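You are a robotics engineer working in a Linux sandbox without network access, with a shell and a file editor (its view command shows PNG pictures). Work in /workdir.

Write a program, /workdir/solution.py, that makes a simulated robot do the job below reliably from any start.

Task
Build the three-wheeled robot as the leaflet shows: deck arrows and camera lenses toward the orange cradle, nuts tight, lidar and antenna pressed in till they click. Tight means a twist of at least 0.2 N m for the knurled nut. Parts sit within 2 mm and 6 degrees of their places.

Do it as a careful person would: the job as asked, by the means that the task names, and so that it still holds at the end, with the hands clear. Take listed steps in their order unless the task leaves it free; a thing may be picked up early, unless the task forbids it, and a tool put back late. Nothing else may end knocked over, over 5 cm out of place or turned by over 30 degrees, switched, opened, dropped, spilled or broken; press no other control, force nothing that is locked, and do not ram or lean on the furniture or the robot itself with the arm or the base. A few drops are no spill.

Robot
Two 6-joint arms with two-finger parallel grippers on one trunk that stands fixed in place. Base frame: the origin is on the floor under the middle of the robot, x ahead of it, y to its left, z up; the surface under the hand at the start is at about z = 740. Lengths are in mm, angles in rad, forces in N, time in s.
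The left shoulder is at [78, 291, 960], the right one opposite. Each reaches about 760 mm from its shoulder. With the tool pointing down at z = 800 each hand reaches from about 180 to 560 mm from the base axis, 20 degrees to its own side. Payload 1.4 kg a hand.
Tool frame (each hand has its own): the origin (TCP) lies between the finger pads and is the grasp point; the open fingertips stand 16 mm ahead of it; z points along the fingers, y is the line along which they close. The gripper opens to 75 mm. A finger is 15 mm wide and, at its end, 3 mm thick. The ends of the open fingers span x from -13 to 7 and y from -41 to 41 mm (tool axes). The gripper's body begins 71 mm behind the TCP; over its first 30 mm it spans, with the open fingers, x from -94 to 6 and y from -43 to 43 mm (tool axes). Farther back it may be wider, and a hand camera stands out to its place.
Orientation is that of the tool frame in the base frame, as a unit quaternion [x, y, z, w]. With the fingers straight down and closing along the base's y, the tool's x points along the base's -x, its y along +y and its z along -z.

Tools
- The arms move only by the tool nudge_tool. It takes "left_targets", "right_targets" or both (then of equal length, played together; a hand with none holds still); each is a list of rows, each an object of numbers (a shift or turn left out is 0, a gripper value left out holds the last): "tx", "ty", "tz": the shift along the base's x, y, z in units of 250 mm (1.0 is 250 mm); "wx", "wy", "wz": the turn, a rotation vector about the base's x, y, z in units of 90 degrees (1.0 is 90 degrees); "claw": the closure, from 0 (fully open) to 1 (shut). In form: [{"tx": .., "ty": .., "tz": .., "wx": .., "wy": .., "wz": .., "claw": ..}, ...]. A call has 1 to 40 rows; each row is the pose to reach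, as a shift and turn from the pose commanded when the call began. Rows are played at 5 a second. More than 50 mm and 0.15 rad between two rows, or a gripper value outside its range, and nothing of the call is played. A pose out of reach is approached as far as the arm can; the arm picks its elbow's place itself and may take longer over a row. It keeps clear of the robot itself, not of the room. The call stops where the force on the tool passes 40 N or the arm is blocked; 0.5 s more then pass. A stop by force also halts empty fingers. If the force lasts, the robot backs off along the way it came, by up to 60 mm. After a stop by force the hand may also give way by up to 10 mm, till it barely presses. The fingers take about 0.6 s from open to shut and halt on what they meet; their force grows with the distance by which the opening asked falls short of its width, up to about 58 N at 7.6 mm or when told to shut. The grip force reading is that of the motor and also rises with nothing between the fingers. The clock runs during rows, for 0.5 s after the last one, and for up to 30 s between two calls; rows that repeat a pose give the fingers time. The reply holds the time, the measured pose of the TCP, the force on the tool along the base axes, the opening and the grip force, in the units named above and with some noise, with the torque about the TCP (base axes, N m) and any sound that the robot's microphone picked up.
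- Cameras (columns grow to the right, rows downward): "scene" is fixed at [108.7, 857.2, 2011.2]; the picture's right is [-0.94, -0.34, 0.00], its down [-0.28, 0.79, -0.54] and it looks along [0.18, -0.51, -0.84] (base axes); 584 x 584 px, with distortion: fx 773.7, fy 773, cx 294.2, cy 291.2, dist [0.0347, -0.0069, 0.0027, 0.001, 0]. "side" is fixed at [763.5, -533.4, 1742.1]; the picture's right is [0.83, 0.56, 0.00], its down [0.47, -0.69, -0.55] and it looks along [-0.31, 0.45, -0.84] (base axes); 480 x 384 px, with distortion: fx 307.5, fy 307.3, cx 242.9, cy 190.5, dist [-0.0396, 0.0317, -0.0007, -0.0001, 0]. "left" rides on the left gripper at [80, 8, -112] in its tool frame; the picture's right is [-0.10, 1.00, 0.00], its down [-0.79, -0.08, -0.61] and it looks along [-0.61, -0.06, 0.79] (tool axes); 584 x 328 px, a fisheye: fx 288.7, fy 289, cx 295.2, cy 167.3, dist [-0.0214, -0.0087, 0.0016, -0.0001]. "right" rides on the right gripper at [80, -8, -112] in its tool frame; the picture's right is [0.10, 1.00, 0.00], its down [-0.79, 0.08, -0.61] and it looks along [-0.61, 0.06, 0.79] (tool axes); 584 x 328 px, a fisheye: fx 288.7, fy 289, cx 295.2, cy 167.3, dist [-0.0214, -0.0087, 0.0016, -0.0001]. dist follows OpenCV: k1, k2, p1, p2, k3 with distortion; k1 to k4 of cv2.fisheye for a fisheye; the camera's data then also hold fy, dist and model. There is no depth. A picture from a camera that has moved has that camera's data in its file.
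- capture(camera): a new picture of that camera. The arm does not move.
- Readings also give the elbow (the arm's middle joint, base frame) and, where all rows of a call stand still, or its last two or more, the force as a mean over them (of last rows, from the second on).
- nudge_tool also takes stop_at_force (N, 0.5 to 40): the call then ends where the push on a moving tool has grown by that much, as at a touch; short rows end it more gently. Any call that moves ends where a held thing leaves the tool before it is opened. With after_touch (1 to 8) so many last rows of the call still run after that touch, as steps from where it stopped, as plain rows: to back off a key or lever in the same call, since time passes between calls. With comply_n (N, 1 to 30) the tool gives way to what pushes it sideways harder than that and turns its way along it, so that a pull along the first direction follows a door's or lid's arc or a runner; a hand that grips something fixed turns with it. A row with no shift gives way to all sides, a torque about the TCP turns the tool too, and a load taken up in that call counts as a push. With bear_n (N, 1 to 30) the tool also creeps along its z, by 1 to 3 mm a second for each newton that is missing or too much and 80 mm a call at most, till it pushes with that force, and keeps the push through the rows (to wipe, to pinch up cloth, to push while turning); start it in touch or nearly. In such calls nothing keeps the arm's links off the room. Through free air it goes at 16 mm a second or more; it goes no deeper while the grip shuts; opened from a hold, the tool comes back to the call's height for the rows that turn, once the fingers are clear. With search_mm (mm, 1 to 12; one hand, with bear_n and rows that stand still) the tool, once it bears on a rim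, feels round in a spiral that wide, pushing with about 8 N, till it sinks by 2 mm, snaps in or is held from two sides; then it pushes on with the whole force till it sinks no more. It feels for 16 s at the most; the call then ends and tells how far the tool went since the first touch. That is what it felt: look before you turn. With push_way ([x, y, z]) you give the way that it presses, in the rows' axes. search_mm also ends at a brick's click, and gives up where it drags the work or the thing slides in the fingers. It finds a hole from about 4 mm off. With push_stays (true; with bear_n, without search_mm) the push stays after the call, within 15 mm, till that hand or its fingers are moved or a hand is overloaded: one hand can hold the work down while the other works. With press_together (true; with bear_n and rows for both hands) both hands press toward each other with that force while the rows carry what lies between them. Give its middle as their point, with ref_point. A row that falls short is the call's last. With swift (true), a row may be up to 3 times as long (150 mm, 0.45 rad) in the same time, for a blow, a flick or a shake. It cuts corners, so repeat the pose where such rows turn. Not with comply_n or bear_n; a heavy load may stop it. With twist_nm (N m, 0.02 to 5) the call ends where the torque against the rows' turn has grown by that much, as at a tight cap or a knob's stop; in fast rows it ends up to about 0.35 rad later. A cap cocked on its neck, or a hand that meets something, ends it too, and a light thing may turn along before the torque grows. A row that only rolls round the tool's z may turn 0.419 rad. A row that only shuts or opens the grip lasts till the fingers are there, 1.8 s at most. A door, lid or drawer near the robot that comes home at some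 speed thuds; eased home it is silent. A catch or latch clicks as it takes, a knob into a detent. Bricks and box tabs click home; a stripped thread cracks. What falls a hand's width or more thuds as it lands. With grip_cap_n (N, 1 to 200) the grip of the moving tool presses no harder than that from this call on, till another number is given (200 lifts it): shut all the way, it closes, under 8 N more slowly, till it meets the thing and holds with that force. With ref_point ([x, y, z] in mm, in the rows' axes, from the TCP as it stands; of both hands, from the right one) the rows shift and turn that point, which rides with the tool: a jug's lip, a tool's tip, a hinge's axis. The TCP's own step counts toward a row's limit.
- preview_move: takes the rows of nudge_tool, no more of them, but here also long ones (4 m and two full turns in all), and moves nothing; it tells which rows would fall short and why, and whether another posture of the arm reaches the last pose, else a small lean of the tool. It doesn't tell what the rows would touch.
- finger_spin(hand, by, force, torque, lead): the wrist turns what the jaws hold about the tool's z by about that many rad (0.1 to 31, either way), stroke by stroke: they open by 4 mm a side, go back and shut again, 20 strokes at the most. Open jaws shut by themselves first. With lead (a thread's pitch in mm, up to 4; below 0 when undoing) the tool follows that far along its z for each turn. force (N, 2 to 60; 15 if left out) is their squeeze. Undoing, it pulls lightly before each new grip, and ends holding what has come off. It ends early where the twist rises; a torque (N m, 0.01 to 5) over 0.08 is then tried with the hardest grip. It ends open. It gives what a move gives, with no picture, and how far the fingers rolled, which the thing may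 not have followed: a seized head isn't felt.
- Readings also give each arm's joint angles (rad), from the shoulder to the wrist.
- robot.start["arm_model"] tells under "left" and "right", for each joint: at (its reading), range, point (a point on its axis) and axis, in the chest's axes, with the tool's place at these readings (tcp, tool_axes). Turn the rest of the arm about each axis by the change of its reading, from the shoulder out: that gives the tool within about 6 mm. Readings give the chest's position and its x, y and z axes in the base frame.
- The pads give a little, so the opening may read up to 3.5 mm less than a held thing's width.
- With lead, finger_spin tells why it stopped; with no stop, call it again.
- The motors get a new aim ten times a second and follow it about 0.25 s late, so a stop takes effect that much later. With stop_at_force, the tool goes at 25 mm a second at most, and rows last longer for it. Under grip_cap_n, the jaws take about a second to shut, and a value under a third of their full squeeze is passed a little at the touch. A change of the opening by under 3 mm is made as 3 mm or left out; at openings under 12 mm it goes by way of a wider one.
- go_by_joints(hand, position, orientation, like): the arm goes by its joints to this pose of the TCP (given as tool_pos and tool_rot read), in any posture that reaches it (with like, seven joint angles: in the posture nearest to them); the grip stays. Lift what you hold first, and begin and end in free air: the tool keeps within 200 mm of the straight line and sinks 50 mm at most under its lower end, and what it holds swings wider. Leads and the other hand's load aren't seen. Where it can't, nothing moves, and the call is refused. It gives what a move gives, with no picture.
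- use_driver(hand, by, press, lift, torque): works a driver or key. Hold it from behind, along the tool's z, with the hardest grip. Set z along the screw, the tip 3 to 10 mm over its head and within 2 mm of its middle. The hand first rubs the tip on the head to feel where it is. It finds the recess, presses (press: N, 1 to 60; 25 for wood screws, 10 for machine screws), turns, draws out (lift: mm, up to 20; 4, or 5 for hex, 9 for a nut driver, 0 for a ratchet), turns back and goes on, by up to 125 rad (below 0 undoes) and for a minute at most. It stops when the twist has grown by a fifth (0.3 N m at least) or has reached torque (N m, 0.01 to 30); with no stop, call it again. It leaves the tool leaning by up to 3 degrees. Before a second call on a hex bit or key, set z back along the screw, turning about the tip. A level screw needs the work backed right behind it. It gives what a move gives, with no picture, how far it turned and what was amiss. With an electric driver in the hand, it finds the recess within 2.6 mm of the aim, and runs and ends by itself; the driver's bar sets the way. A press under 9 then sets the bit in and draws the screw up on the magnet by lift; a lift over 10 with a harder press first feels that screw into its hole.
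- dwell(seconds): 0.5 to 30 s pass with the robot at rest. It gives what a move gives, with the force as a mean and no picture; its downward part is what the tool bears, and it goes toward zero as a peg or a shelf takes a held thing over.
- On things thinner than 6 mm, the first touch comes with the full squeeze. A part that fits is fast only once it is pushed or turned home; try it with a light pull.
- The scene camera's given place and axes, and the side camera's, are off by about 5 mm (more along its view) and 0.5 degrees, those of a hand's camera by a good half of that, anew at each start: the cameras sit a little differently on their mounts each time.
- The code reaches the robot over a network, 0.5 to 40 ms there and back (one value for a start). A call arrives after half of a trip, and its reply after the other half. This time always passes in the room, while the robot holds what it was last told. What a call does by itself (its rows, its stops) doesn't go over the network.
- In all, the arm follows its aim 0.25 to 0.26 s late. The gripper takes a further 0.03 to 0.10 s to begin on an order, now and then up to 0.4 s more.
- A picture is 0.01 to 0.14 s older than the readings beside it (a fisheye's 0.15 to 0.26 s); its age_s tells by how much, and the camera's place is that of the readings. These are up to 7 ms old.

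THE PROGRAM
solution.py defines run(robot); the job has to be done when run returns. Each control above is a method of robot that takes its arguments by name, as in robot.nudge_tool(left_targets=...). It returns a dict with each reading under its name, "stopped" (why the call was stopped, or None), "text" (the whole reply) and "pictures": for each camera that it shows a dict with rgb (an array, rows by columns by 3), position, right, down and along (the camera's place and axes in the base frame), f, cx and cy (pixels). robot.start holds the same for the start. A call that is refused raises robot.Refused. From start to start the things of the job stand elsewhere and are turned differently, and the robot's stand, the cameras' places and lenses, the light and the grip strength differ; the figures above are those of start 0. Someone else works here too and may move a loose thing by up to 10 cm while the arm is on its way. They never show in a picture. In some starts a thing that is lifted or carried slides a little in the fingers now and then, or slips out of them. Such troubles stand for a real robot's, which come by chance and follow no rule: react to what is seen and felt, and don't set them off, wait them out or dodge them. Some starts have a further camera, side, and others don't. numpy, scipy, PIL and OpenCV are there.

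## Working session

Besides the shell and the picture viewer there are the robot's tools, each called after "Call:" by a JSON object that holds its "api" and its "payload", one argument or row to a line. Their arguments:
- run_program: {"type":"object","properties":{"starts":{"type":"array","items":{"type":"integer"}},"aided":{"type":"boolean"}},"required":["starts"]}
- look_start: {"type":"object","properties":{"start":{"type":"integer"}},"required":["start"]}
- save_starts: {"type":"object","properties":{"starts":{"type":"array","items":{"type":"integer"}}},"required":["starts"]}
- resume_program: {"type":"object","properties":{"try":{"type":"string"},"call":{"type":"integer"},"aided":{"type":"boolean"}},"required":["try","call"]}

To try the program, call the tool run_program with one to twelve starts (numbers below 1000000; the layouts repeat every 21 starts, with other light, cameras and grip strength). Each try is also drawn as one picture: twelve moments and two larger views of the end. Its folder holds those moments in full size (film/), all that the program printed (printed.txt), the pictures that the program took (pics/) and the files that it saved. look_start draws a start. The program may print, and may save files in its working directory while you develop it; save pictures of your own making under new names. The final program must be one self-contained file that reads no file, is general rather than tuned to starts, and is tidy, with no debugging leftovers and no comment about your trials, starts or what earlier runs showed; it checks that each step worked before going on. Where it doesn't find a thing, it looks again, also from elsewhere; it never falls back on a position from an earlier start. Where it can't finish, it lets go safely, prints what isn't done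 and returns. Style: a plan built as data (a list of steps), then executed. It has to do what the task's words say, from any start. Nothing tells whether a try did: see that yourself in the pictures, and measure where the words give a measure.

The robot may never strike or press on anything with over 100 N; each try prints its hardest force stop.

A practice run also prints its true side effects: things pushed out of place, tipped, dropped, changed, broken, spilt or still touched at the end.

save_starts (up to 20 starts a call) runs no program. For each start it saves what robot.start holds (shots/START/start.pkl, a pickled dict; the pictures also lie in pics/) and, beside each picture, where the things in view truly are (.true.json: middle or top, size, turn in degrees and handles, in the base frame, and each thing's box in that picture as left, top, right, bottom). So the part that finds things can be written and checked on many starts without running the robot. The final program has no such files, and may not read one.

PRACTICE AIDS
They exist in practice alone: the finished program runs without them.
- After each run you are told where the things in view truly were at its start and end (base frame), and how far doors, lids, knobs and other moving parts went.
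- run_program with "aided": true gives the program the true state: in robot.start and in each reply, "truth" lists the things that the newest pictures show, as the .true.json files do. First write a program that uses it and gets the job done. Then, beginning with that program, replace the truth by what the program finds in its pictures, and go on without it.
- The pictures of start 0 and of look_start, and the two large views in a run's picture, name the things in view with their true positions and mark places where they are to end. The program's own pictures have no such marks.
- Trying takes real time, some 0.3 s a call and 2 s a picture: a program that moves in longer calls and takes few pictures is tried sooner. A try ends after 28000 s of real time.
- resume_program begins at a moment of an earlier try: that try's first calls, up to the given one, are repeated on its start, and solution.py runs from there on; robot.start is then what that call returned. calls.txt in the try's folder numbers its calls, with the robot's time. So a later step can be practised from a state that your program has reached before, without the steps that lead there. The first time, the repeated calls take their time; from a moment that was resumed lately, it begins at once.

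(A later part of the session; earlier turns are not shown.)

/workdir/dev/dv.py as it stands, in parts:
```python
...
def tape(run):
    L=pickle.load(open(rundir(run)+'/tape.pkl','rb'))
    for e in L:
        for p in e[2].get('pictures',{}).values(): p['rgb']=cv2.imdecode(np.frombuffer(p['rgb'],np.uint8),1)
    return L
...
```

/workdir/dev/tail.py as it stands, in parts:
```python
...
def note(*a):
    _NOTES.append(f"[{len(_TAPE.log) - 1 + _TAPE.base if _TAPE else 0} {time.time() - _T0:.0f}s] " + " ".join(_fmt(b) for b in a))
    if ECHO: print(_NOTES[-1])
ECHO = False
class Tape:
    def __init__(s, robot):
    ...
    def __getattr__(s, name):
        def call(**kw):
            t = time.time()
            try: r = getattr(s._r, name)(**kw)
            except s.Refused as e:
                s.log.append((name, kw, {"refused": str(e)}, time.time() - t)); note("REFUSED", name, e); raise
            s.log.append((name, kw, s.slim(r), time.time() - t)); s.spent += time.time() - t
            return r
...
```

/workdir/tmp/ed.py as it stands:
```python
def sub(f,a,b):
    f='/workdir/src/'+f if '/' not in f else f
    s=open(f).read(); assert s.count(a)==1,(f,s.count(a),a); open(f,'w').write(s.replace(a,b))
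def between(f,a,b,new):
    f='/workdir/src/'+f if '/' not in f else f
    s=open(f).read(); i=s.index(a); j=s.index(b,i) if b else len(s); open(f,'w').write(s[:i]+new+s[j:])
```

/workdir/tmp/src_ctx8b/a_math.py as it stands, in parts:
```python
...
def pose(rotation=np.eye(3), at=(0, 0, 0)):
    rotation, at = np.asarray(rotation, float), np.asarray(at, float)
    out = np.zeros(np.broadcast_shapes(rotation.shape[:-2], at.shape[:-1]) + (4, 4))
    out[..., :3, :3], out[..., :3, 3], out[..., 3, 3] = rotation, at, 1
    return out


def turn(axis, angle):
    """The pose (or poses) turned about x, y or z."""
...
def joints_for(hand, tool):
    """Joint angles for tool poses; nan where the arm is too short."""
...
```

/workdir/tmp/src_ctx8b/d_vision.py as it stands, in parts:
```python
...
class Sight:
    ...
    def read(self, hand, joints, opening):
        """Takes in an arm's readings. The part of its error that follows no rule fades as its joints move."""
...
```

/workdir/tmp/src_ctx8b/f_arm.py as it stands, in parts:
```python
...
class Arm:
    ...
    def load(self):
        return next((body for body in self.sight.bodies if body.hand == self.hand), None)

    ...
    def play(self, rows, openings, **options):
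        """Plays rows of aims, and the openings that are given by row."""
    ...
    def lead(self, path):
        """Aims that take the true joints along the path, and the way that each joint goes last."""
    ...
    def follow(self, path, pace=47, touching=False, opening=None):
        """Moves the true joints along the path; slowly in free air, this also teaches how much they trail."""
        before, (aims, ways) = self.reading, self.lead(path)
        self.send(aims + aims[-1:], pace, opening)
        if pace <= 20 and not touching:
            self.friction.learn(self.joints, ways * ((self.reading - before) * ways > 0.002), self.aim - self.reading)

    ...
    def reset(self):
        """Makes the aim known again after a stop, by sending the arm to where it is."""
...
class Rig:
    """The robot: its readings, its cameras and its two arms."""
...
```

```bash
cd /workdir; cat > tmp/rt.py <<'EOF'
import pickle,sys,glob,numpy as np
d=sorted(glob.glob(f'runs/{sys.argv[1]}*'))[-1]
log=pickle.load(open(d+'/tape.pkl','rb'))
a,b=int(sys.argv[2]),int(sys.argv[3]); step=int(sys.argv[4]) if len(sys.argv)>4 else 1
last=0; acc=[]
for i,(name,kw,r,dt) in enumerate(log):
    t=r.get('t',last)
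    if a<=i<b:
        rows=max([len(v) for k,v in kw.items() if k.endswith('targets')] or [0])
        acc.append((t-last,dt,name=='capture',dt*(name=='capture')))
        if step==1: print(i,name[:7],rows,'sim %.2f real %.1f'%(t-last,dt),'ratio %.1f'%(dt/max(t-last,.01)), 'j6',r.get('right_joint angles',[0]*7)[6])
        elif len(acc)==step:
            s=np.sum(acc,0); print(i,'sim %.0f real %.0f pics %d pic-time %.0f ratio %.2f'%(s[0],s[1],s[2],s[3],(s[1]-s[3])/s[0])); acc=[]
    last=t
EOF
python tmp/rt.py 029 0 900 30; python tmp/rt.py 029 672 748
```

```text
29 sim 54 real 52 pics 9 pic-time 11 ratio 0.76
59 sim 38 real 39 pics 9 pic-time 10 ratio 0.78
89 sim 66 real 68 pics 8 pic-time 7 ratio 0.92
119 sim 53 real 66 pics 9 pic-time 8 ratio 1.09
149 sim 43 real 49 pics 6 pic-time 5 ratio 1.02
179 sim 46 real 59 pics 6 pic-time 6 ratio 1.16
209 sim 57 real 61 pics 6 pic-time 5 ratio 0.97
239 sim 41 real 38 pics 6 pic-time 5 ratio 0.82
269 sim 50 real 56 pics 8 pic-time 7 ratio 0.97
299 sim 48 real 60 pics 4 pic-time 4 ratio 1.18
329 sim 44 real 80 pics 8 pic-time 7 ratio 1.65
359 sim 49 real 78 pics 7 pic-time 7 ratio 1.45
389 sim 46 real 74 pics 7 pic-time 7 ratio 1.47
419 sim 43 real 58 pics 8 pic-time 7 ratio 1.19
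449 sim 51 real 96 pics 8 pic-time 7 ratio 1.75
479 sim 44 real 61 pics 6 pic-time 5 ratio 1.26
509 sim 46 real 64 pics 7 pic-time 6 ratio 1.29
539 sim 52 real 52 pics 7 pic-time 5 ratio 0.90
569 sim 58 real 68 pics 6 pic-time 4 ratio 1.09
599 sim 53 real 86 pics 8 pic-time 7 ratio 1.49
629 sim 46 real 109 pics 4 pic-time 3 ratio 2.29
659 sim 40 real 100 pics 8 pic-time 10 ratio 2.26
689 sim 41 real 103 pics 8 pic-time 10 ratio 2.27
719 sim 88 real 484 pics 3 pic-time 3 ratio 5.44
749 sim 57 real 281 pics 2 pic-time 2 ratio 4.94
779 sim 45 real 152 pics 6 pic-time 7 ratio 3.22
809 sim 45 real 294 pics 6 pic-time 8 ratio 6.36
839 sim 44 real 265 pics 6 pic-time 9 ratio 5.76
869 sim 47 real 298 pics 6 pic-time 8 ratio 6.14
899 sim 50 real 184 pics 7 pic-time 10 ratio 3.48
672 nudge_t 7 sim 3.50 real 4.8 ratio 1.4 j6 0.803
673 nudge_t 4 sim 1.30 real 3.8 ratio 2.9 j6 0.805
674 nudge_t 4 sim 1.40 real 9.3 ratio 6.7 j6 0.803
675 nudge_t 4 sim 1.30 real 9.6 ratio 7.4 j6 0.805
676 nudge_t 5 sim 1.60 real 11.3 ratio 7.1 j6 0.798
677 nudge_t 1 sim 0.70 real 7.0 ratio 10.0 j6 0.798
678 nudge_t 2 sim 1.40 real 6.1 ratio 4.4 j6 0.798
679 nudge_t 9 sim 2.40 real 2.5 ratio 1.0 j6 0.796
680 dwell 0 sim 1.00 real 1.0 ratio 1.0 j6 0.796
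681 capture 0 sim 0.00 real 1.1 ratio 111.9 j6 0
682 capture 0 sim 0.00 real 1.3 ratio 132.3 j6 0
683 nudge_t 14 sim 4.10 real 3.6 ratio 0.9 j6 0.796
684 nudge_t 9 sim 2.30 real 2.3 ratio 1.0 j6 0.019
685 dwell 0 sim 1.10 real 1.0 ratio 0.9 j6 0.016
686 capture 0 sim 0.00 real 1.3 ratio 126.3 j6 0
687 nudge_t 6 sim 1.90 real 1.9 ratio 1.0 j6 0.023
688 dwell 0 sim 1.00 real 0.9 ratio 0.9 j6 0.023
689 capture 0 sim 0.00 real 1.3 ratio 130.7 j6 0
690 nudge_t 5 sim 1.80 real 1.6 ratio 0.9 j6 0.023
691 nudge_t 8 sim 2.10 real 7.9 ratio 3.8 j6 -1.33
692 nudge_t 13 sim 3.60 real 27.6 ratio 7.7 j6 1.386
693 nudge_t 13 sim 3.70 real 16.3 ratio 4.4 j6 -1.333
694 nudge_t 13 sim 3.40 real 22.8 ratio 6.7 j6 1.368
695 nudge_t 13 sim 3.90 real 16.9 ratio 4.3 j6 -1.339
696 nudge_t 13 sim 3.40 real 24.2 ratio 7.1 j6 1.372
697 nudge_t 13 sim 4.20 real 21.7 ratio 5.2 j6 -1.332
698 dwell 0 sim 1.00 real 0.9 ratio 0.9 j6 -1.349
699 capture 0 sim 0.00 real 1.2 ratio 120.1 j6 0
700 nudge_t 13 sim 3.60 real 24.8 ratio 6.9 j6 1.37
701 nudge_t 13 sim 4.20 real 22.8 ratio 5.4 j6 -1.333
702 nudge_t 13 sim 3.30 real 22.4 ratio 6.8 j6 1.37
703 nudge_t 13 sim 3.80 real 15.2 ratio 4.0 j6 -1.333
704 nudge_t 13 sim 3.40 real 22.8 ratio 6.7 j6 1.37
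705 nudge_t 13 sim 3.80 real 18.3 ratio 4.8 j6 -1.33
706 dwell 0 sim 1.00 real 0.9 ratio 0.9 j6 -1.347
707 capture 0 sim 0.00 real 1.1 ratio 112.2 j6 0
708 nudge_t 13 sim 3.70 real 26.7 ratio 7.2 j6 1.379
709 nudge_t 13 sim 3.80 real 19.7 ratio 5.2 j6 -1.342
710 nudge_t 13 sim 3.70 real 26.2 ratio 7.1 j6 1.388
711 nudge_t 13 sim 3.80 real 19.0 ratio 5.0 j6 -1.333
712 nudge_t 13 sim 3.40 real 25.6 ratio 7.5 j6 1.368
713 nudge_t 13 sim 3.80 real 21.9 ratio 5.8 j6 -1.328
714 dwell 0 sim 1.00 real 1.4 ratio 1.4 j6 -1.346
715 capture 0 sim 0.00 real 1.0 ratio 102.3 j6 0
716 nudge_t 13 sim 3.60 real 22.8 ratio 6.3 j6 1.37
717 nudge_t 13 sim 3.80 real 15.7 ratio 4.1 j6 -1.332
718 nudge_t 13 sim 3.40 real 17.6 ratio 5.2 j6 1.374
719 nudge_t 13 sim 4.20 real 17.0 ratio 4.1 j6 -1.33
720 nudge_t 13 sim 3.30 real 17.7 ratio 5.4 j6 1.372
721 nudge_t 13 sim 3.60 real 14.3 ratio 4.0 j6 -1.333
722 dwell 0 sim 1.10 real 0.7 ratio 0.7 j6 -1.353
723 capture 0 sim 0.00 real 0.7 ratio 71.7 j6 0
724 nudge_t 13 sim 3.60 real 20.4 ratio 5.7 j6 1.372
725 nudge_t 13 sim 4.20 real 20.6 ratio 4.9 j6 -1.332
726 nudge_t 13 sim 3.30 real 26.3 ratio 8.0 j6 1.368
727 nudge_t 13 sim 3.80 real 18.9 ratio 5.0 j6 -1.333
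728 nudge_t 12 sim 3.20 real 25.1 ratio 7.9 j6 1.073
729 nudge_t 2 sim 1.00 real 10.2 ratio 10.2 j6 1.36
730 nudge_t 13 sim 3.60 real 21.2 ratio 5.9 j6 -1.333
731 dwell 0 sim 1.00 real 1.0 ratio 1.0 j6 -1.351
732 capture 0 sim 0.00 real 1.1 ratio 105.4 j6 0
733 nudge_t 4 sim 1.80 real 11.3 ratio 6.3 j6 -1.072
734 nudge_t 2 sim 0.90 real 8.0 ratio 8.9 j6 -0.813
735 nudge_t 2 sim 1.10 real 9.9 ratio 9.0 j6 -0.525
736 nudge_t 2 sim 1.00 real 9.7 ratio 9.7 j6 -0.26
737 nudge_t 2 sim 1.00 real 8.6 ratio 8.6 j6 -0.033
738 nudge_t 2 sim 0.90 real 8.9 ratio 9.9 j6 0.218
739 nudge_t 2 sim 1.00 real 6.6 ratio 6.6 j6 0.475
740 nudge_t 2 sim 0.90 real 6.5 ratio 7.3 j6 0.745
741 nudge_t 2 sim 1.30 real 8.9 ratio 6.8 j6 1.084
742 nudge_t 2 sim 1.00 real 7.4 ratio 7.4 j6 1.332
743 nudge_t 13 sim 1.30 real 5.8 ratio 4.5 j6 1.36
744 go_by_j 0 sim 0.80 real 0.6 ratio 0.7 j6 1.361
745 nudge_t 2 sim 1.10 real 0.9 ratio 0.8 j6 1.361
746 nudge_t 7 sim 2.00 real 1.9 ratio 0.9 j6 1.363
747 nudge_t 16 sim 3.80 real 4.0 ratio 1.0 j6 -0.033
```

```bash
cd /workdir; cat src/a_math.py | sed -n 60,153p
```

```text
def spin(vector):
    return Rotation.from_rotvec(vector).as_matrix()


def twisted(frame, twist):
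    """The frame shifted by twist[:3] and turned about its own origin by twist[3:], in its parent's axes."""
    return pose(spin(twist[..., 3:]) @ frame[:3, :3], frame[:3, 3] + twist[..., :3])


def twist_between(start, end):
    return np.r_[end[:3, 3] - start[:3, 3], Rotation.from_matrix(end[:3, :3] @ start[:3, :3].T).as_rotvec()]


def twist_at(offset):
    """Takes a twist to a point that lies at this offset from the twist's own."""
    out = np.eye(6)
    out[:3, 3:] = np.cross(np.eye(3), offset).T
    return out


def twist_axes(frame):
    return np.kron(np.eye(2), frame[:3, :3])


def unit(vectors):
    return vectors / np.maximum(norm(vectors, axis=-1, keepdims=True), 1e-12)


def spread(*sigmas):
    """Covariance of a pose from its spread in x, y, z (mm) and about x, y, z (degrees)."""
    return np.diag(np.r_[sigmas[:3], radians(sigmas[3:])] ** 2)


# ---------------------------------------------------------------- arm geometry

SIDE = {"left": -1, "right": 1}
JOINT_LOW = np.array([-2.55, -1.535, 0.035, -1.535, -1.535, -2.059])
JOINT_HIGH = np.array([2.55, 2.059, 3.054, 1.535, 1.535, 2.059])
LINKS = np.array([(0, 0, 0), (20, 0, 0), (0, 0, 264), (-60, 0, 245), (0, 0, 74), (0, 0, 0), (44, 0, 166.3)], float)
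JOINT_AXES = "zyyyxz"


def arm_base(hand):
    return np.array([60.0, -300.0 * SIDE[hand], 960.0])


def arm_frames(hand, joints):
    """The frames of the six joints and of the tool."""
    frame, frames = pose(at=arm_base(hand)), []
    for k, axis in enumerate(JOINT_AXES):
        frame = frame @ pose(at=LINKS[k]) @ turn(axis, joints[..., k])
        frames.append(frame)
    return frames + [frame @ pose(at=LINKS[6])]


def tool_at(hand, joints):
    return arm_frames(hand, joints)[-1]


def jacobian(hand, joints, point):
    frames = arm_frames(hand, joints)
    axes = np.array([frame[:3, "xyz".index(axis)] for frame, axis in zip(frames, JOINT_AXES)])
    levers = point - np.array([frame[:3, 3] for frame in frames[:6]])
    return np.vstack([np.cross(axes, levers).T, axes.T])


def joints_for(hand, tool):
    """Joint angles for tool poses; nan where the arm is too short."""
    wrist = tool[..., :3, 3] - tool[..., :3, :3] @ LINKS[6] - arm_base(hand)
    heading = np.arctan2(wrist[..., 1], wrist[..., 0])
    m = turn("z", -heading) @ tool
    pitch = np.arctan2(m[..., 0, 2], m[..., 2, 2]) % (2 * np.pi)
    out = np.hypot(wrist[..., 0], wrist[..., 1]) - LINKS[1, 0] - LINKS[4, 2] * np.sin(pitch)
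    high = wrist[..., 2] - LINKS[4, 2] * np.cos(pitch)
    upper, fore = norm(LINKS[2]), norm(LINKS[3])
    cosine = (out ** 2 + high ** 2 - upper ** 2 - fore ** 2) / (2 * upper * fore)
    bend = np.arccos(np.where(abs(cosine) <= 1, cosine, np.nan))
    shoulder = np.arctan2(out, high) - np.arctan2(fore * np.sin(bend), upper + fore * np.cos(bend))
    elbow = bend + np.arctan2(-LINKS[3, 0], LINKS[3, 2])
    return np.stack([heading, shoulder, elbow, pitch - shoulder - elbow,
                     -np.arcsin(np.clip(m[..., 1, 2], -1, 1)), np.arctan2(m[..., 1, 0], m[..., 1, 1])], -1)


def gravity_load(hand, joints):
    """Roughly the arm's own weight on each joint, N m."""
    frames = arm_frames(hand, joints)
    masses = [(1, 1.4, (0, 0, 132)), (2, 1.0, (-45, 0, 125)), (3, 0.45, (45, 0, 65)), (5, 0.9, (3, 0, 50))]
    load = np.zeros(6)
    for link, mass, middle in masses:
        load[:link + 1] -= 0.00981 * mass * jacobian(hand, joints, carry(frames[link], middle))[2, :link + 1]
    return load
```

```bash
cd /workdir; cat > tmp/q.py <<'EOF'
import pickle,sys,glob,numpy as np
np.set_printoptions(precision=3,suppress=True,linewidth=200)
d=sorted(glob.glob(f'runs/{sys.argv[1]}*'))[-1]
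log=pickle.load(open(d+'/tape.pkl','rb'))
for i in map(int,sys.argv[3:]):
    name,kw,r,dt=log[i]; h=sys.argv[2]
    print(i,name,{k:v for k,v in kw.items() if not k.endswith('targets')}, np.array(r.get(h+'_joint angles',[])), r.get(h+'_ft_torque'),r.get(h+'_force'), r.get(h+'_gripper_width'))
    for row in kw.get(h+'_targets',[])[:4]: print('    ',np.array([row[k] for k in ('tx','ty','tz')])*250,np.array([row[k] for k in ('wx','wy','wz')])*90,row.get('claw'))
print(log[int(sys.argv[-1])][2].get('text'))
EOF
python tmp/q.py 029 right 726 728 729 739 740 741 742 743
```

```text
726 nudge_tool {'swift': True} [0.663 1.054 0.    0.635 1.37  2.07  1.368] [-0.04, 0.12, 0.1] [-6.9, -7.0, -0.2] 26.5
     [0. 0. 0.] [0. 0. 0.] 0.6773333333333333
     [ 3.822  3.192 18.949] [ 0.235 -2.759 -1.338] None
     [ 1.484  2.815 21.391] [ -0.231  -2.936 -15.582] None
     [ 1.305  2.854 21.034] [ -0.081  -2.442 -30.59 ] None
728 nudge_tool {'swift': True} [0.656 0.888 0.    0.949 1.072 2.032 1.073] [-0.02, 0.04, 0.06] [-5.3, -5.6, 0.0] 25.7
     [0. 0. 0.] [0. 0. 0.] 0.6773333333333333
     [ 3.77   2.833 19.547] [ 0.35  -2.658 -1.369] None
     [ 1.49   2.827 21.367] [ -0.232  -2.934 -15.581] None
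     [ 1.311  2.866 21.011] [ -0.081  -2.44  -30.589] None
729 nudge_tool {'swift': True} [0.663 1.058 0.    0.627 1.372 2.07  1.36 ] [0.02, 0.09, 0.05] [-5.4, -5.5, -0.2] 25.7
     [0.868 0.121 1.027] [-0.086 -0.169  1.016] None
     [-1.188 -0.629 -0.706] [ -0.396   0.002 -14.893] None
739 nudge_tool {'swift': True} [0.623 0.73  0.    1.258 0.707 1.819 0.475] [0.03, 0.08, 0.05] [-5.6, -4.1, 0.2] 26.1
     [-0.35   0.625 -0.591] [-0.197  0.467  2.772] None
     [-0.427  0.041 -0.11 ] [ -0.318  -0.091 -15.041] None
740 nudge_tool {'swift': True} [0.641 0.796 0.    1.133 0.86  1.927 0.745] [0.0, 0.04, 0.11] [-5.6, -5.3, -0.9] 26.1
     [-0.238  0.834 -0.803] [-0.156  0.568  2.865] None
     [-0.45  -0.002 -0.232] [ -0.318  -0.111 -14.996] None
741 nudge_tool {'swift': True} [0.658 0.902 0.    0.934 1.089 2.026 1.084] [0.0, 0.08, 0.1] [-6.4, -6.3, -0.3] 26.1
     [-0.23   0.773 -0.911] [-0.102  0.862  2.9  ] None
     [-0.504 -0.078 -0.402] [ -0.31   -0.116 -14.941] None
742 nudge_tool {'swift': True} [0.663 1.065 0.    0.623 1.37  2.058 1.332] [0.01, 0.11, 0.07] [-4.6, -5.4, 0.0] 26.5
     [-0.49   0.9   -1.045] [-0.087  0.407  0.682] None
     [-1.185 -0.628 -0.704] [ -0.394   0.003 -14.894] None
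743 nudge_tool {'swift': True} [0.661 1.068 0.    0.614 1.384 2.061 1.36 ] [0.07, -0.04, -0.03] [-4.5, -3.7, -1.4] 41.3
     [0. 0. 0.] [0. 0. 0.] 0.44399999999999995
     [ 2.891  2.885 18.397] [ 2.515 -0.031  3.263] None
     [ 4.374  0.361 23.608] [ 3.265 -1.609 15.68 ] None
     [ 5.114  0.004 23.312] [ 3.118 -2.108 30.84 ] None
t: 1240.1
left_tool_pos: [292.3, 423.8, 1034.8]
left_tool_rot: [-0.214, 0.961, 0.054, 0.167]
left_force: [0.0, 0.2, -0.1]
left_ft_torque: [-0.03, -0.05, -0.01]
left_gripper_width: 45.2
left_gripper_force: 0.2
left_joint angles: [-0.469, -0.169, 0.0, 1.759, 1.199, 1.593, -0.033]
left_elbow: [38.0, 288.9, 1220.0]
right_tool_pos: [487.4, -17.9, 878.4]
right_tool_rot: [0.34, 0.908, -0.098, 0.225]
right_force: [-4.5, -3.7, -1.4]
right_ft_torque: [0.07, -0.04, -0.03]
right_gripper_width: 41.3
right_gripper_force: 0.1
right_joint angles: [0.661, 1.068, 0.0, 0.614, 1.384, 2.061, 1.36]
right_elbow: [258.0, -145.0, 1086.9]
right hand out of reach, approached as far as the arm can: row 1 (row 1: the arm can't take that pose from this posture; short by 0.0 mm and 0.052 rad)
right joints allow a turn about the tool's z of: [0.698, -0.175]
chest position: [0.0, -0.1, 960.0]
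chest axes: [[1.0, 0.0, 0.0], [0.0, 1.0, 0.0], [0.0, 0.0, 1.0]]
```

```bash
cd /workdir; cat dev/m_x3.py; echo ------; cat dev/m_main.py; echo -----; cat dev/build.py; ls runs; cat tmp/p1.py
```

```text
exec(open("/workdir/dev/m_main.py").read())
MAX_MISHAPS = 1
def after_screw(arm, path, done, opening):
    rig = arm.rig
    M = lambda: (rig.reply[arm.hand + "_ft_torque"][2], arm.opening, rig.reply[arm.hand + "_gripper_force"], np.degrees(arm.aim - arm.reading))
    for k in range(3):
        rig.take_in(rig.robot.dwell(seconds=1)); note("dwell", M())
    P = path()
    arm.swing(P[done - 1::-1], opening)
    arm.grip(0); note("regrip", M())
    for u in np.arange(1, 9) / 6:
        arm.play(arm.lead([P[0] + u * (P[1] - P[0])])[0], {}); note("fwd", u * 15, M())
    arm.swing(P[2:4], opening)
    arm.grip(0); note("regrip", M())
    for u in np.arange(1, 13) / 6:
        arm.play(arm.lead([P[3] + u * (P[2] - P[3])])[0], {}); note("back", u * 15, M())
    arm.swing(P[done:done + 1], opening)
def dev_main(robot):
    eyes = resume("013", 41); hands = Hands(eyes); rig = eyes.rig; deck = eyes.parts("upper")[0]; deck.seated = True
    arm = rig.arms["right"]
    def probe():
        for d in (0.05, -0.05):
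            arm.follow([arm.joints + d], 15); note("probe", np.degrees(arm.aim - arm.reading))
    probe(); arm.stopped = True; q = arm.reading; arm.reset(); note("reset", arm.stopped, np.degrees(arm.reading - q)); probe()
    jostle = eyes.jostle
    def both(a, b): rig.sight.nudge([deck] + [p for p in rig.sight.bodies if p.seated and p is not deck and p.kind != "nut"], np.zeros(3), spread(3, 3, .1, .1, .1, 3))
    for k in (17, 16, 18, 13):
        note("=== STEP", k)
        eyes.jostle = both if k != 13 else jostle
        if k == 13:
            for p in rig.sight.bodies: p.seated = False
        try: hands.place(PLAN[k])
        except Trouble as t:
            note("GAVE UP", t)
            for arm in rig.arms.values():
                if arm.load: hands.let_go(arm, 50, spread(2, 2, 2, 3, 3, 3))
        del eyes.jostle; checkpoint(eyes)
------
RESUME = None; FIRST = 0; LAST = 19
def resume(run, n):
    import glob
    _TAPE.base = n
    eyes = thaw(open(glob.glob(f"/workdir/runs/{run}*/state_{n}.bin")[0], "rb").read())
    for k, v in dict(clicks=0, still=False).items(): eyes.rig.__dict__.setdefault(k, v)
    for h, arm in eyes.rig.arms.items(): arm.__dict__.setdefault('friction', Friction(h)); arm.__dict__.setdefault('stopped', False)
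    eyes.__dict__.setdefault('faced', [])
    if not eyes.parts("jig"):
        S = eyes.sight; f = S.where(eyes.chassis); S.tie(S.add("jig", f, np.eye(6)), eyes.chassis, f, spread(0.3, 0.3, 0.1, 0.01, 0.01, 0.05))
    return eyes
def dev_main(robot):
    if RESUME: eyes = resume(*RESUME)
    else:
        eyes = Eyes(Rig(robot))
        eyes.calibrate(); eyes.survey(); checkpoint(eyes, "surveyed")
    hands = Hands(eyes)
    for k, step in list(enumerate(PLAN))[FIRST:LAST]:
        note("=== STEP", k, step.kind)
        hands.place(step); checkpoint(eyes, f"done {k}")
-----
#!/usr/bin/env python
"""build.py            -> final solution.py (no #dbg lines)
build.py MAIN.py [k=v] -> dev solution.py with tail and dev_main from MAIN.py"""
import sys,glob,re
src="\n\n".join(open(f).read().strip("\n")+"\n" for f in sorted(glob.glob('/workdir/src/*.py')))
if len(sys.argv)<2:
    src="".join(l for l in src.splitlines(True) if not l.rstrip().endswith('#dbg'))
else:
    src+=open('/workdir/dev/tail.py').read()+"\n"+open(sys.argv[1]).read()+"\n"+"".join(a+"\n" for a in sys.argv[2:])
compile(src,'solution.py','exec')
open('/workdir/solution.py','w').write(src); print('built',src.count("\n"),'lines')
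003_start21
004_start0
005_start12
006_start9
007_start38
008_start38
009_start17
010_start10
010_start2
010_start7
011_start10
011_start2
012_start0
012_start10
012_start12
012_start13
012_start3
012_start5
012_start7
012_start9
013_start14
014_start14
015_start14
016_start14
017_start14
018_start14
019_start14
020_start14
021_start14
022_start14
023_start14
024_start14
025_start14
026_start14
027_start11
028_start16
029_start16
exec(open('/workdir/dev/dv.py').read()); ECHO=False
class R: pass
def world(lay):
    r=R(); r.start=load(lay); rig=Rig(r); S=rig.sight; rig.floor=BENCH; z=spread(*[.01]*6)
    for h in HANDS: S.belief.values[h,'base']=pose(at=arm_base(h))
    c=centre(lay); c=(round((c[0]-25)/50)*50+25,round((c[1]-30)/50)*50+30)
    S.station=shift(*c,BENCH); C=S.station@STATION; eyes=Eyes(rig); eyes.chassis=S.add('chassis',C,z); S.add('jig',C,z); S.add('racks',S.station,z); S.add('leaflet',shift(c[0]+215,c[1],BENCH),z)
    for k,T in map(truthpose,things(lay)): S.add(k,T,z)
    S.add('antenna',S.station@shift(90,-391,14),z); S.add('lidar',shift(400,-680,BENCH),z); S.add('nut',shift(300,-680,BENCH),z)
    return eyes,C
if __name__=='__main__':
  H=None
  for lay in map(int,sys.argv[1:]):
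    eyes,C=world(lay); rig=eyes.rig; S=rig.sight; t=time.time()
    if H is None: H=Hands(eyes)
    H.eyes,H.rig,H.sight=eyes,rig,S; P=H.planner; P.rig,P.sight=rig,S; out=[]; t=time.time()
    for step in PLAN:
        kind=step.kind; bodies=[b for b in eyes.parts(kind) if not b.seated]
        if not bodies: out.append(kind[:3]+':none'); S.add(kind,H.seat_frame(step),spread(*[.01]*6)).seated=True; continue
        body=H.candidates(step)[0]; s=''
        for hop in range(5):
            _NOTES.clear()
            try: m=P.plan(body,*H.seat_frames(step),step.entry+14,0)
            except Trouble: s+='NOWAY'+_NOTES[-1].split('pick')[1].replace(' ','_'); break
            if m is None: p=S.where(body); s+=f'NOPICK({p[0,3]:.0f},{p[1,3]:.0f},y{np.degrees(np.arctan2(p[1,0],p[0,0])):.0f})'; break
            s+=m.arm.hand[0].upper(); S.belief.values[body]=m.target
            if m.final: s+=f'{m.cost:.0f}'; break
        if step.finish=='screw':
            S.belief.values[body]=H.seat_frame(step)
            try: s+=f's{len(P.stroke(body,H.seat_frame(step))[1])}'
            except Trouble: s+='NOSTROKE'
        out.append(kind[:2]+':'+s); S.belief.values[body]=H.seat_frame(step); body.seated=True
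    print(lay,C[:2,3],f'{time.time()-t:.0f}s',' '.join(out),flush=True)
```

```bash
cd /workdir; cp -r src tmp/src_ctx9a; python - <<'EOF'
exec(open('tmp/ed.py').read())
sub('dev/tail.py','''            t = time.time()
            try:''','''            t = time.time()
            if t - _T0 > TIME_CAP: raise SystemExit("time cap")
            try:''')
sub('dev/tail.py','ECHO = False\n','ECHO = False; TIME_CAP = 5400; MAX_MISHAPS = 4\n')
EOF
cat > dev/m_x4.py <<'EOF'
def dev_main(robot):
    rig = Rig(robot); arm = rig.arms["right"]; P = np.array([420., -200, 960])
    for lean in (25,):
        grasp = turn("y", np.pi - radians(lean))
        def path(n, span=150):
            tools = pose(at=P) @ turn("z", radians(15 + np.linspace(span / 2, -span / 2, n + 1))) @ grasp
            return arm.joints_for(tools)
        note(np.degrees(path(6)))
        arm.follow([path(6)[0]], opening=40)
        def go(label, rows, openings):
            t, r = rig.reply["t"], time.time()
            try: arm.play(rows, openings, swift=True)
            except Trouble as e: note(e); arm.reset()
            note(label, len(rows), "sim", rig.reply["t"] - t, "real", time.time() - r, "lag", np.degrees(arm.aim - arm.reading), arm.opening)
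        for n in (10, 7, 6):
            for way, opening in ((path(n)[1:], 24), (path(n)[-2::-1], 40)):
                aims = arm.lead(way)[0]
                go(f"old n{n}", [arm.aim, *aims, aims[-1]], {0: opening})
            for way, opening in ((path(n)[1:], 24), (path(n)[-2::-1], 40)):
                aims = arm.lead(way)[0]
                go(f"new n{n}", [*aims, aims[-1]], {0: opening})
            fwd = arm.lead(path(n)[1:])[0]; go("fwd", [*fwd, fwd[-1]], {0: 24})
            back = arm.lead(path(n)[-2::-1])[0]; go("back", [*back, back[-1]], {0: 40})
            rows = [*fwd, *back, *fwd, *back, back[-1]][:40]
            if n < 10: go("batch", rows, {0: 24, len(fwd): 40, len(fwd) + len(back): 24, 2 * len(fwd) + len(back): 40})
EOF
python dev/build.py dev/m_x4.py
```

```text
built 2563 lines
```

Call:
{"api": "run_program", "payload": {
  "starts": [14],
  "aided": true
}}

```text
start 14: the program ran to its end; ended at 65 s after 21 calls; force stops 0; side effects: none; picture: runs/030_start14/film.png
truly, at the start (base frame, mm): drive unit middle [234.0, 364.0, 761.0], turned 76.0 degrees; drive unit middle [471.0, 480.0, 761.0], turned 135.0 degrees; drive unit middle [291.0, 170.0, 771.0], turned 180.0 degrees; short spacer middle [285.0, -45.0, 755.0], turned 93.0 degrees; short spacer middle [311.0, 111.0, 755.0], turned -38.0 degrees; short spacer middle [242.0, -422.0, 761.0], turned 21.0 degrees; long spacer middle [352.0, -408.0, 765.0], turned -141.0 degrees; long spacer middle [352.0, -506.0, 765.0], turned -76.0 degrees; long spacer middle [359.0, -247.0, 765.0], turned -102.0 degrees; lower deck middle [470.0, 215.0, 760.0], turned -90.0 degrees; upper deck middle [470.0, -255.0, 761.0], turned -90.0 degrees; robot battery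 middle [606.0, 350.0, 755.0], turned 71.0 degrees; robot computer middle [348.0, 308.0, 751.0], turned 92.0 degrees; stereo camera middle [292.0, -389.0, 754.0], turned -100.0 degrees; knurled nut middle [575.0, -485.0, 748.0], turned 81.0 degrees; knurled nut middle [435.0, -371.0, 748.0], turned 6.0 degrees
truly, at the end (base frame, mm): drive unit middle [234.0, 364.0, 761.0], turned 76.0 degrees; drive unit middle [471.0, 480.0, 761.0], turned 135.0 degrees; drive unit middle [291.0, 170.0, 771.0], turned 180.0 degrees; short spacer middle [285.0, -45.0, 755.0], turned 93.0 degrees; short spacer middle [311.0, 111.0, 755.0], turned -38.0 degrees; short spacer middle [242.0, -422.0, 761.0], turned 21.0 degrees; long spacer middle [352.0, -408.0, 765.0], turned -141.0 degrees; long spacer middle [352.0, -506.0, 765.0], turned -76.0 degrees; long spacer middle [359.0, -247.0, 765.0], turned -102.0 degrees; lower deck middle [470.0, 215.0, 760.0], turned -90.0 degrees; upper deck middle [470.0, -255.0, 761.0], turned -90.0 degrees; robot battery middle [606.0, 350.0, 755.0], turned 71.0 degrees; robot computer middle [348.0, 308.0, 751.0], turned 92.0 degrees; stereo camera middle [292.0, -389.0, 754.0], turned -100.0 degrees; knurled nut middle [575.0, -485.0, 748.0], turned 81.0 degrees; knurled nut middle [435.0, -371.0, 748.0], turned 6.0 degrees
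calls 21 pics 0 real 39s in calls 38s
```

```bash
cd /workdir; ./n
```

```text
/workdir/runs/030_start14
[0 0s] [[ 10.87 20.31 85.69 69.81 -24.68 -78.02]
 [ 11.71 14.64 93.6 57. -19.97 -50.51]
 [ 13.34 10.97 98.75 48.47 -11.11 -24.39]
 [ 15.46 9.74 100.46 45.62 -0.01 0.51]
 [ 17.57 11.05 98.6 48.71 11.04 25.42]
 [ 19.18 14.81 93.33 57.43 19.77 51.55]
 [ 19.99 20.52 85.34 70.32 24.3 79. ]]
[2 4s] old n10 13 sim 3.30 real 1.85 lag [ 0.47 0.9 -0.86 0.92 1.07 1.83] 24.00
[3 6s] old n10 13 sim 3.80 real 2.47 lag [-0.25 0.93 -1.01 0.83 -1.02 -1.76] 40.00
[4 8s] new n10 12 sim 3.00 real 1.64 lag [ 0.51 1.01 -1.15 1.02 1.06 1.7 ] 24.00
[5 10s] new n10 12 sim 3.00 real 1.89 lag [-0.43 0.92 -0.92 0.91 -1.13 -1.77] 40.00
[6 12s] fwd 12 sim 2.90 real 1.59 lag [ 0.47 0.95 -0.93 0.92 1.25 1.83] 24.00
[7 13s] back 12 sim 2.90 real 1.88 lag [-0.34 1.01 -1.17 1.1 -1.03 -1.65] 40.00
[8 15s] old n7 10 sim 2.80 real 1.42 lag [ 0.48 1.19 -1.02 1.11 1.25 2.51] 24.00
[9 17s] old n7 10 sim 3.10 real 1.88 lag [-0.41 0.9 -0.81 0.92 -1.24 -2.28] 40.00
[10 18s] new n7 9 sim 2.40 real 1.34 lag [ 0.27 1.07 -1.22 1.1 1.23 2.12] 24.00
[11 20s] new n7 9 sim 2.30 real 1.60 lag [-0.25 1.1 -1.2 1.2 -1.11 -2.06] 40.00
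[12 21s] fwd 9 sim 2.30 real 1.26 lag [ 0.46 0.93 -1.14 1.19 1.25 2.33] 24.00
[13 22s] back 9 sim 2.40 real 1.25 lag [-0.42 1.02 -1.19 1.31 -1.36 -2.16] 40.00
[14 26s] batch 33 sim 7.10 real 4.08 lag [-0.34 0.91 -1.09 1.39 -1.37 -2.28] 40.00
[15 28s] old n6 9 sim 2.50 real 1.64 lag [ 0.51 1.02 -1.27 1.3 1.45 2.51] 24.00
[16 30s] old n6 9 sim 3.00 real 1.59 lag [-0.4 1.23 -1.28 1.42 -1.14 -2.44] 40.00
[17 31s] new n6 8 sim 2.10 real 1.48 lag [ 0.39 1.05 -1.1 1.23 1.45 2.53] 24.00
[18 32s] new n6 8 sim 2.10 real 1.15 lag [-0.33 1.12 -1.3 1.32 -1.15 -2.34] 40.00
[19 34s] fwd 8 sim 2.20 real 1.18 lag [ 0.49 1.12 -1.36 1.52 1.36 2.51] 24.00
[20 35s] back 8 sim 2.10 real 1.62 lag [-0.32 0.95 -1.17 1.34 -1.13 -2.27] 40.00
[21 39s] batch 29 sim 6.30 real 3.47 lag [-0.52 1.2 -1.34 1.59 -1.41 -2.68] 40.00
```

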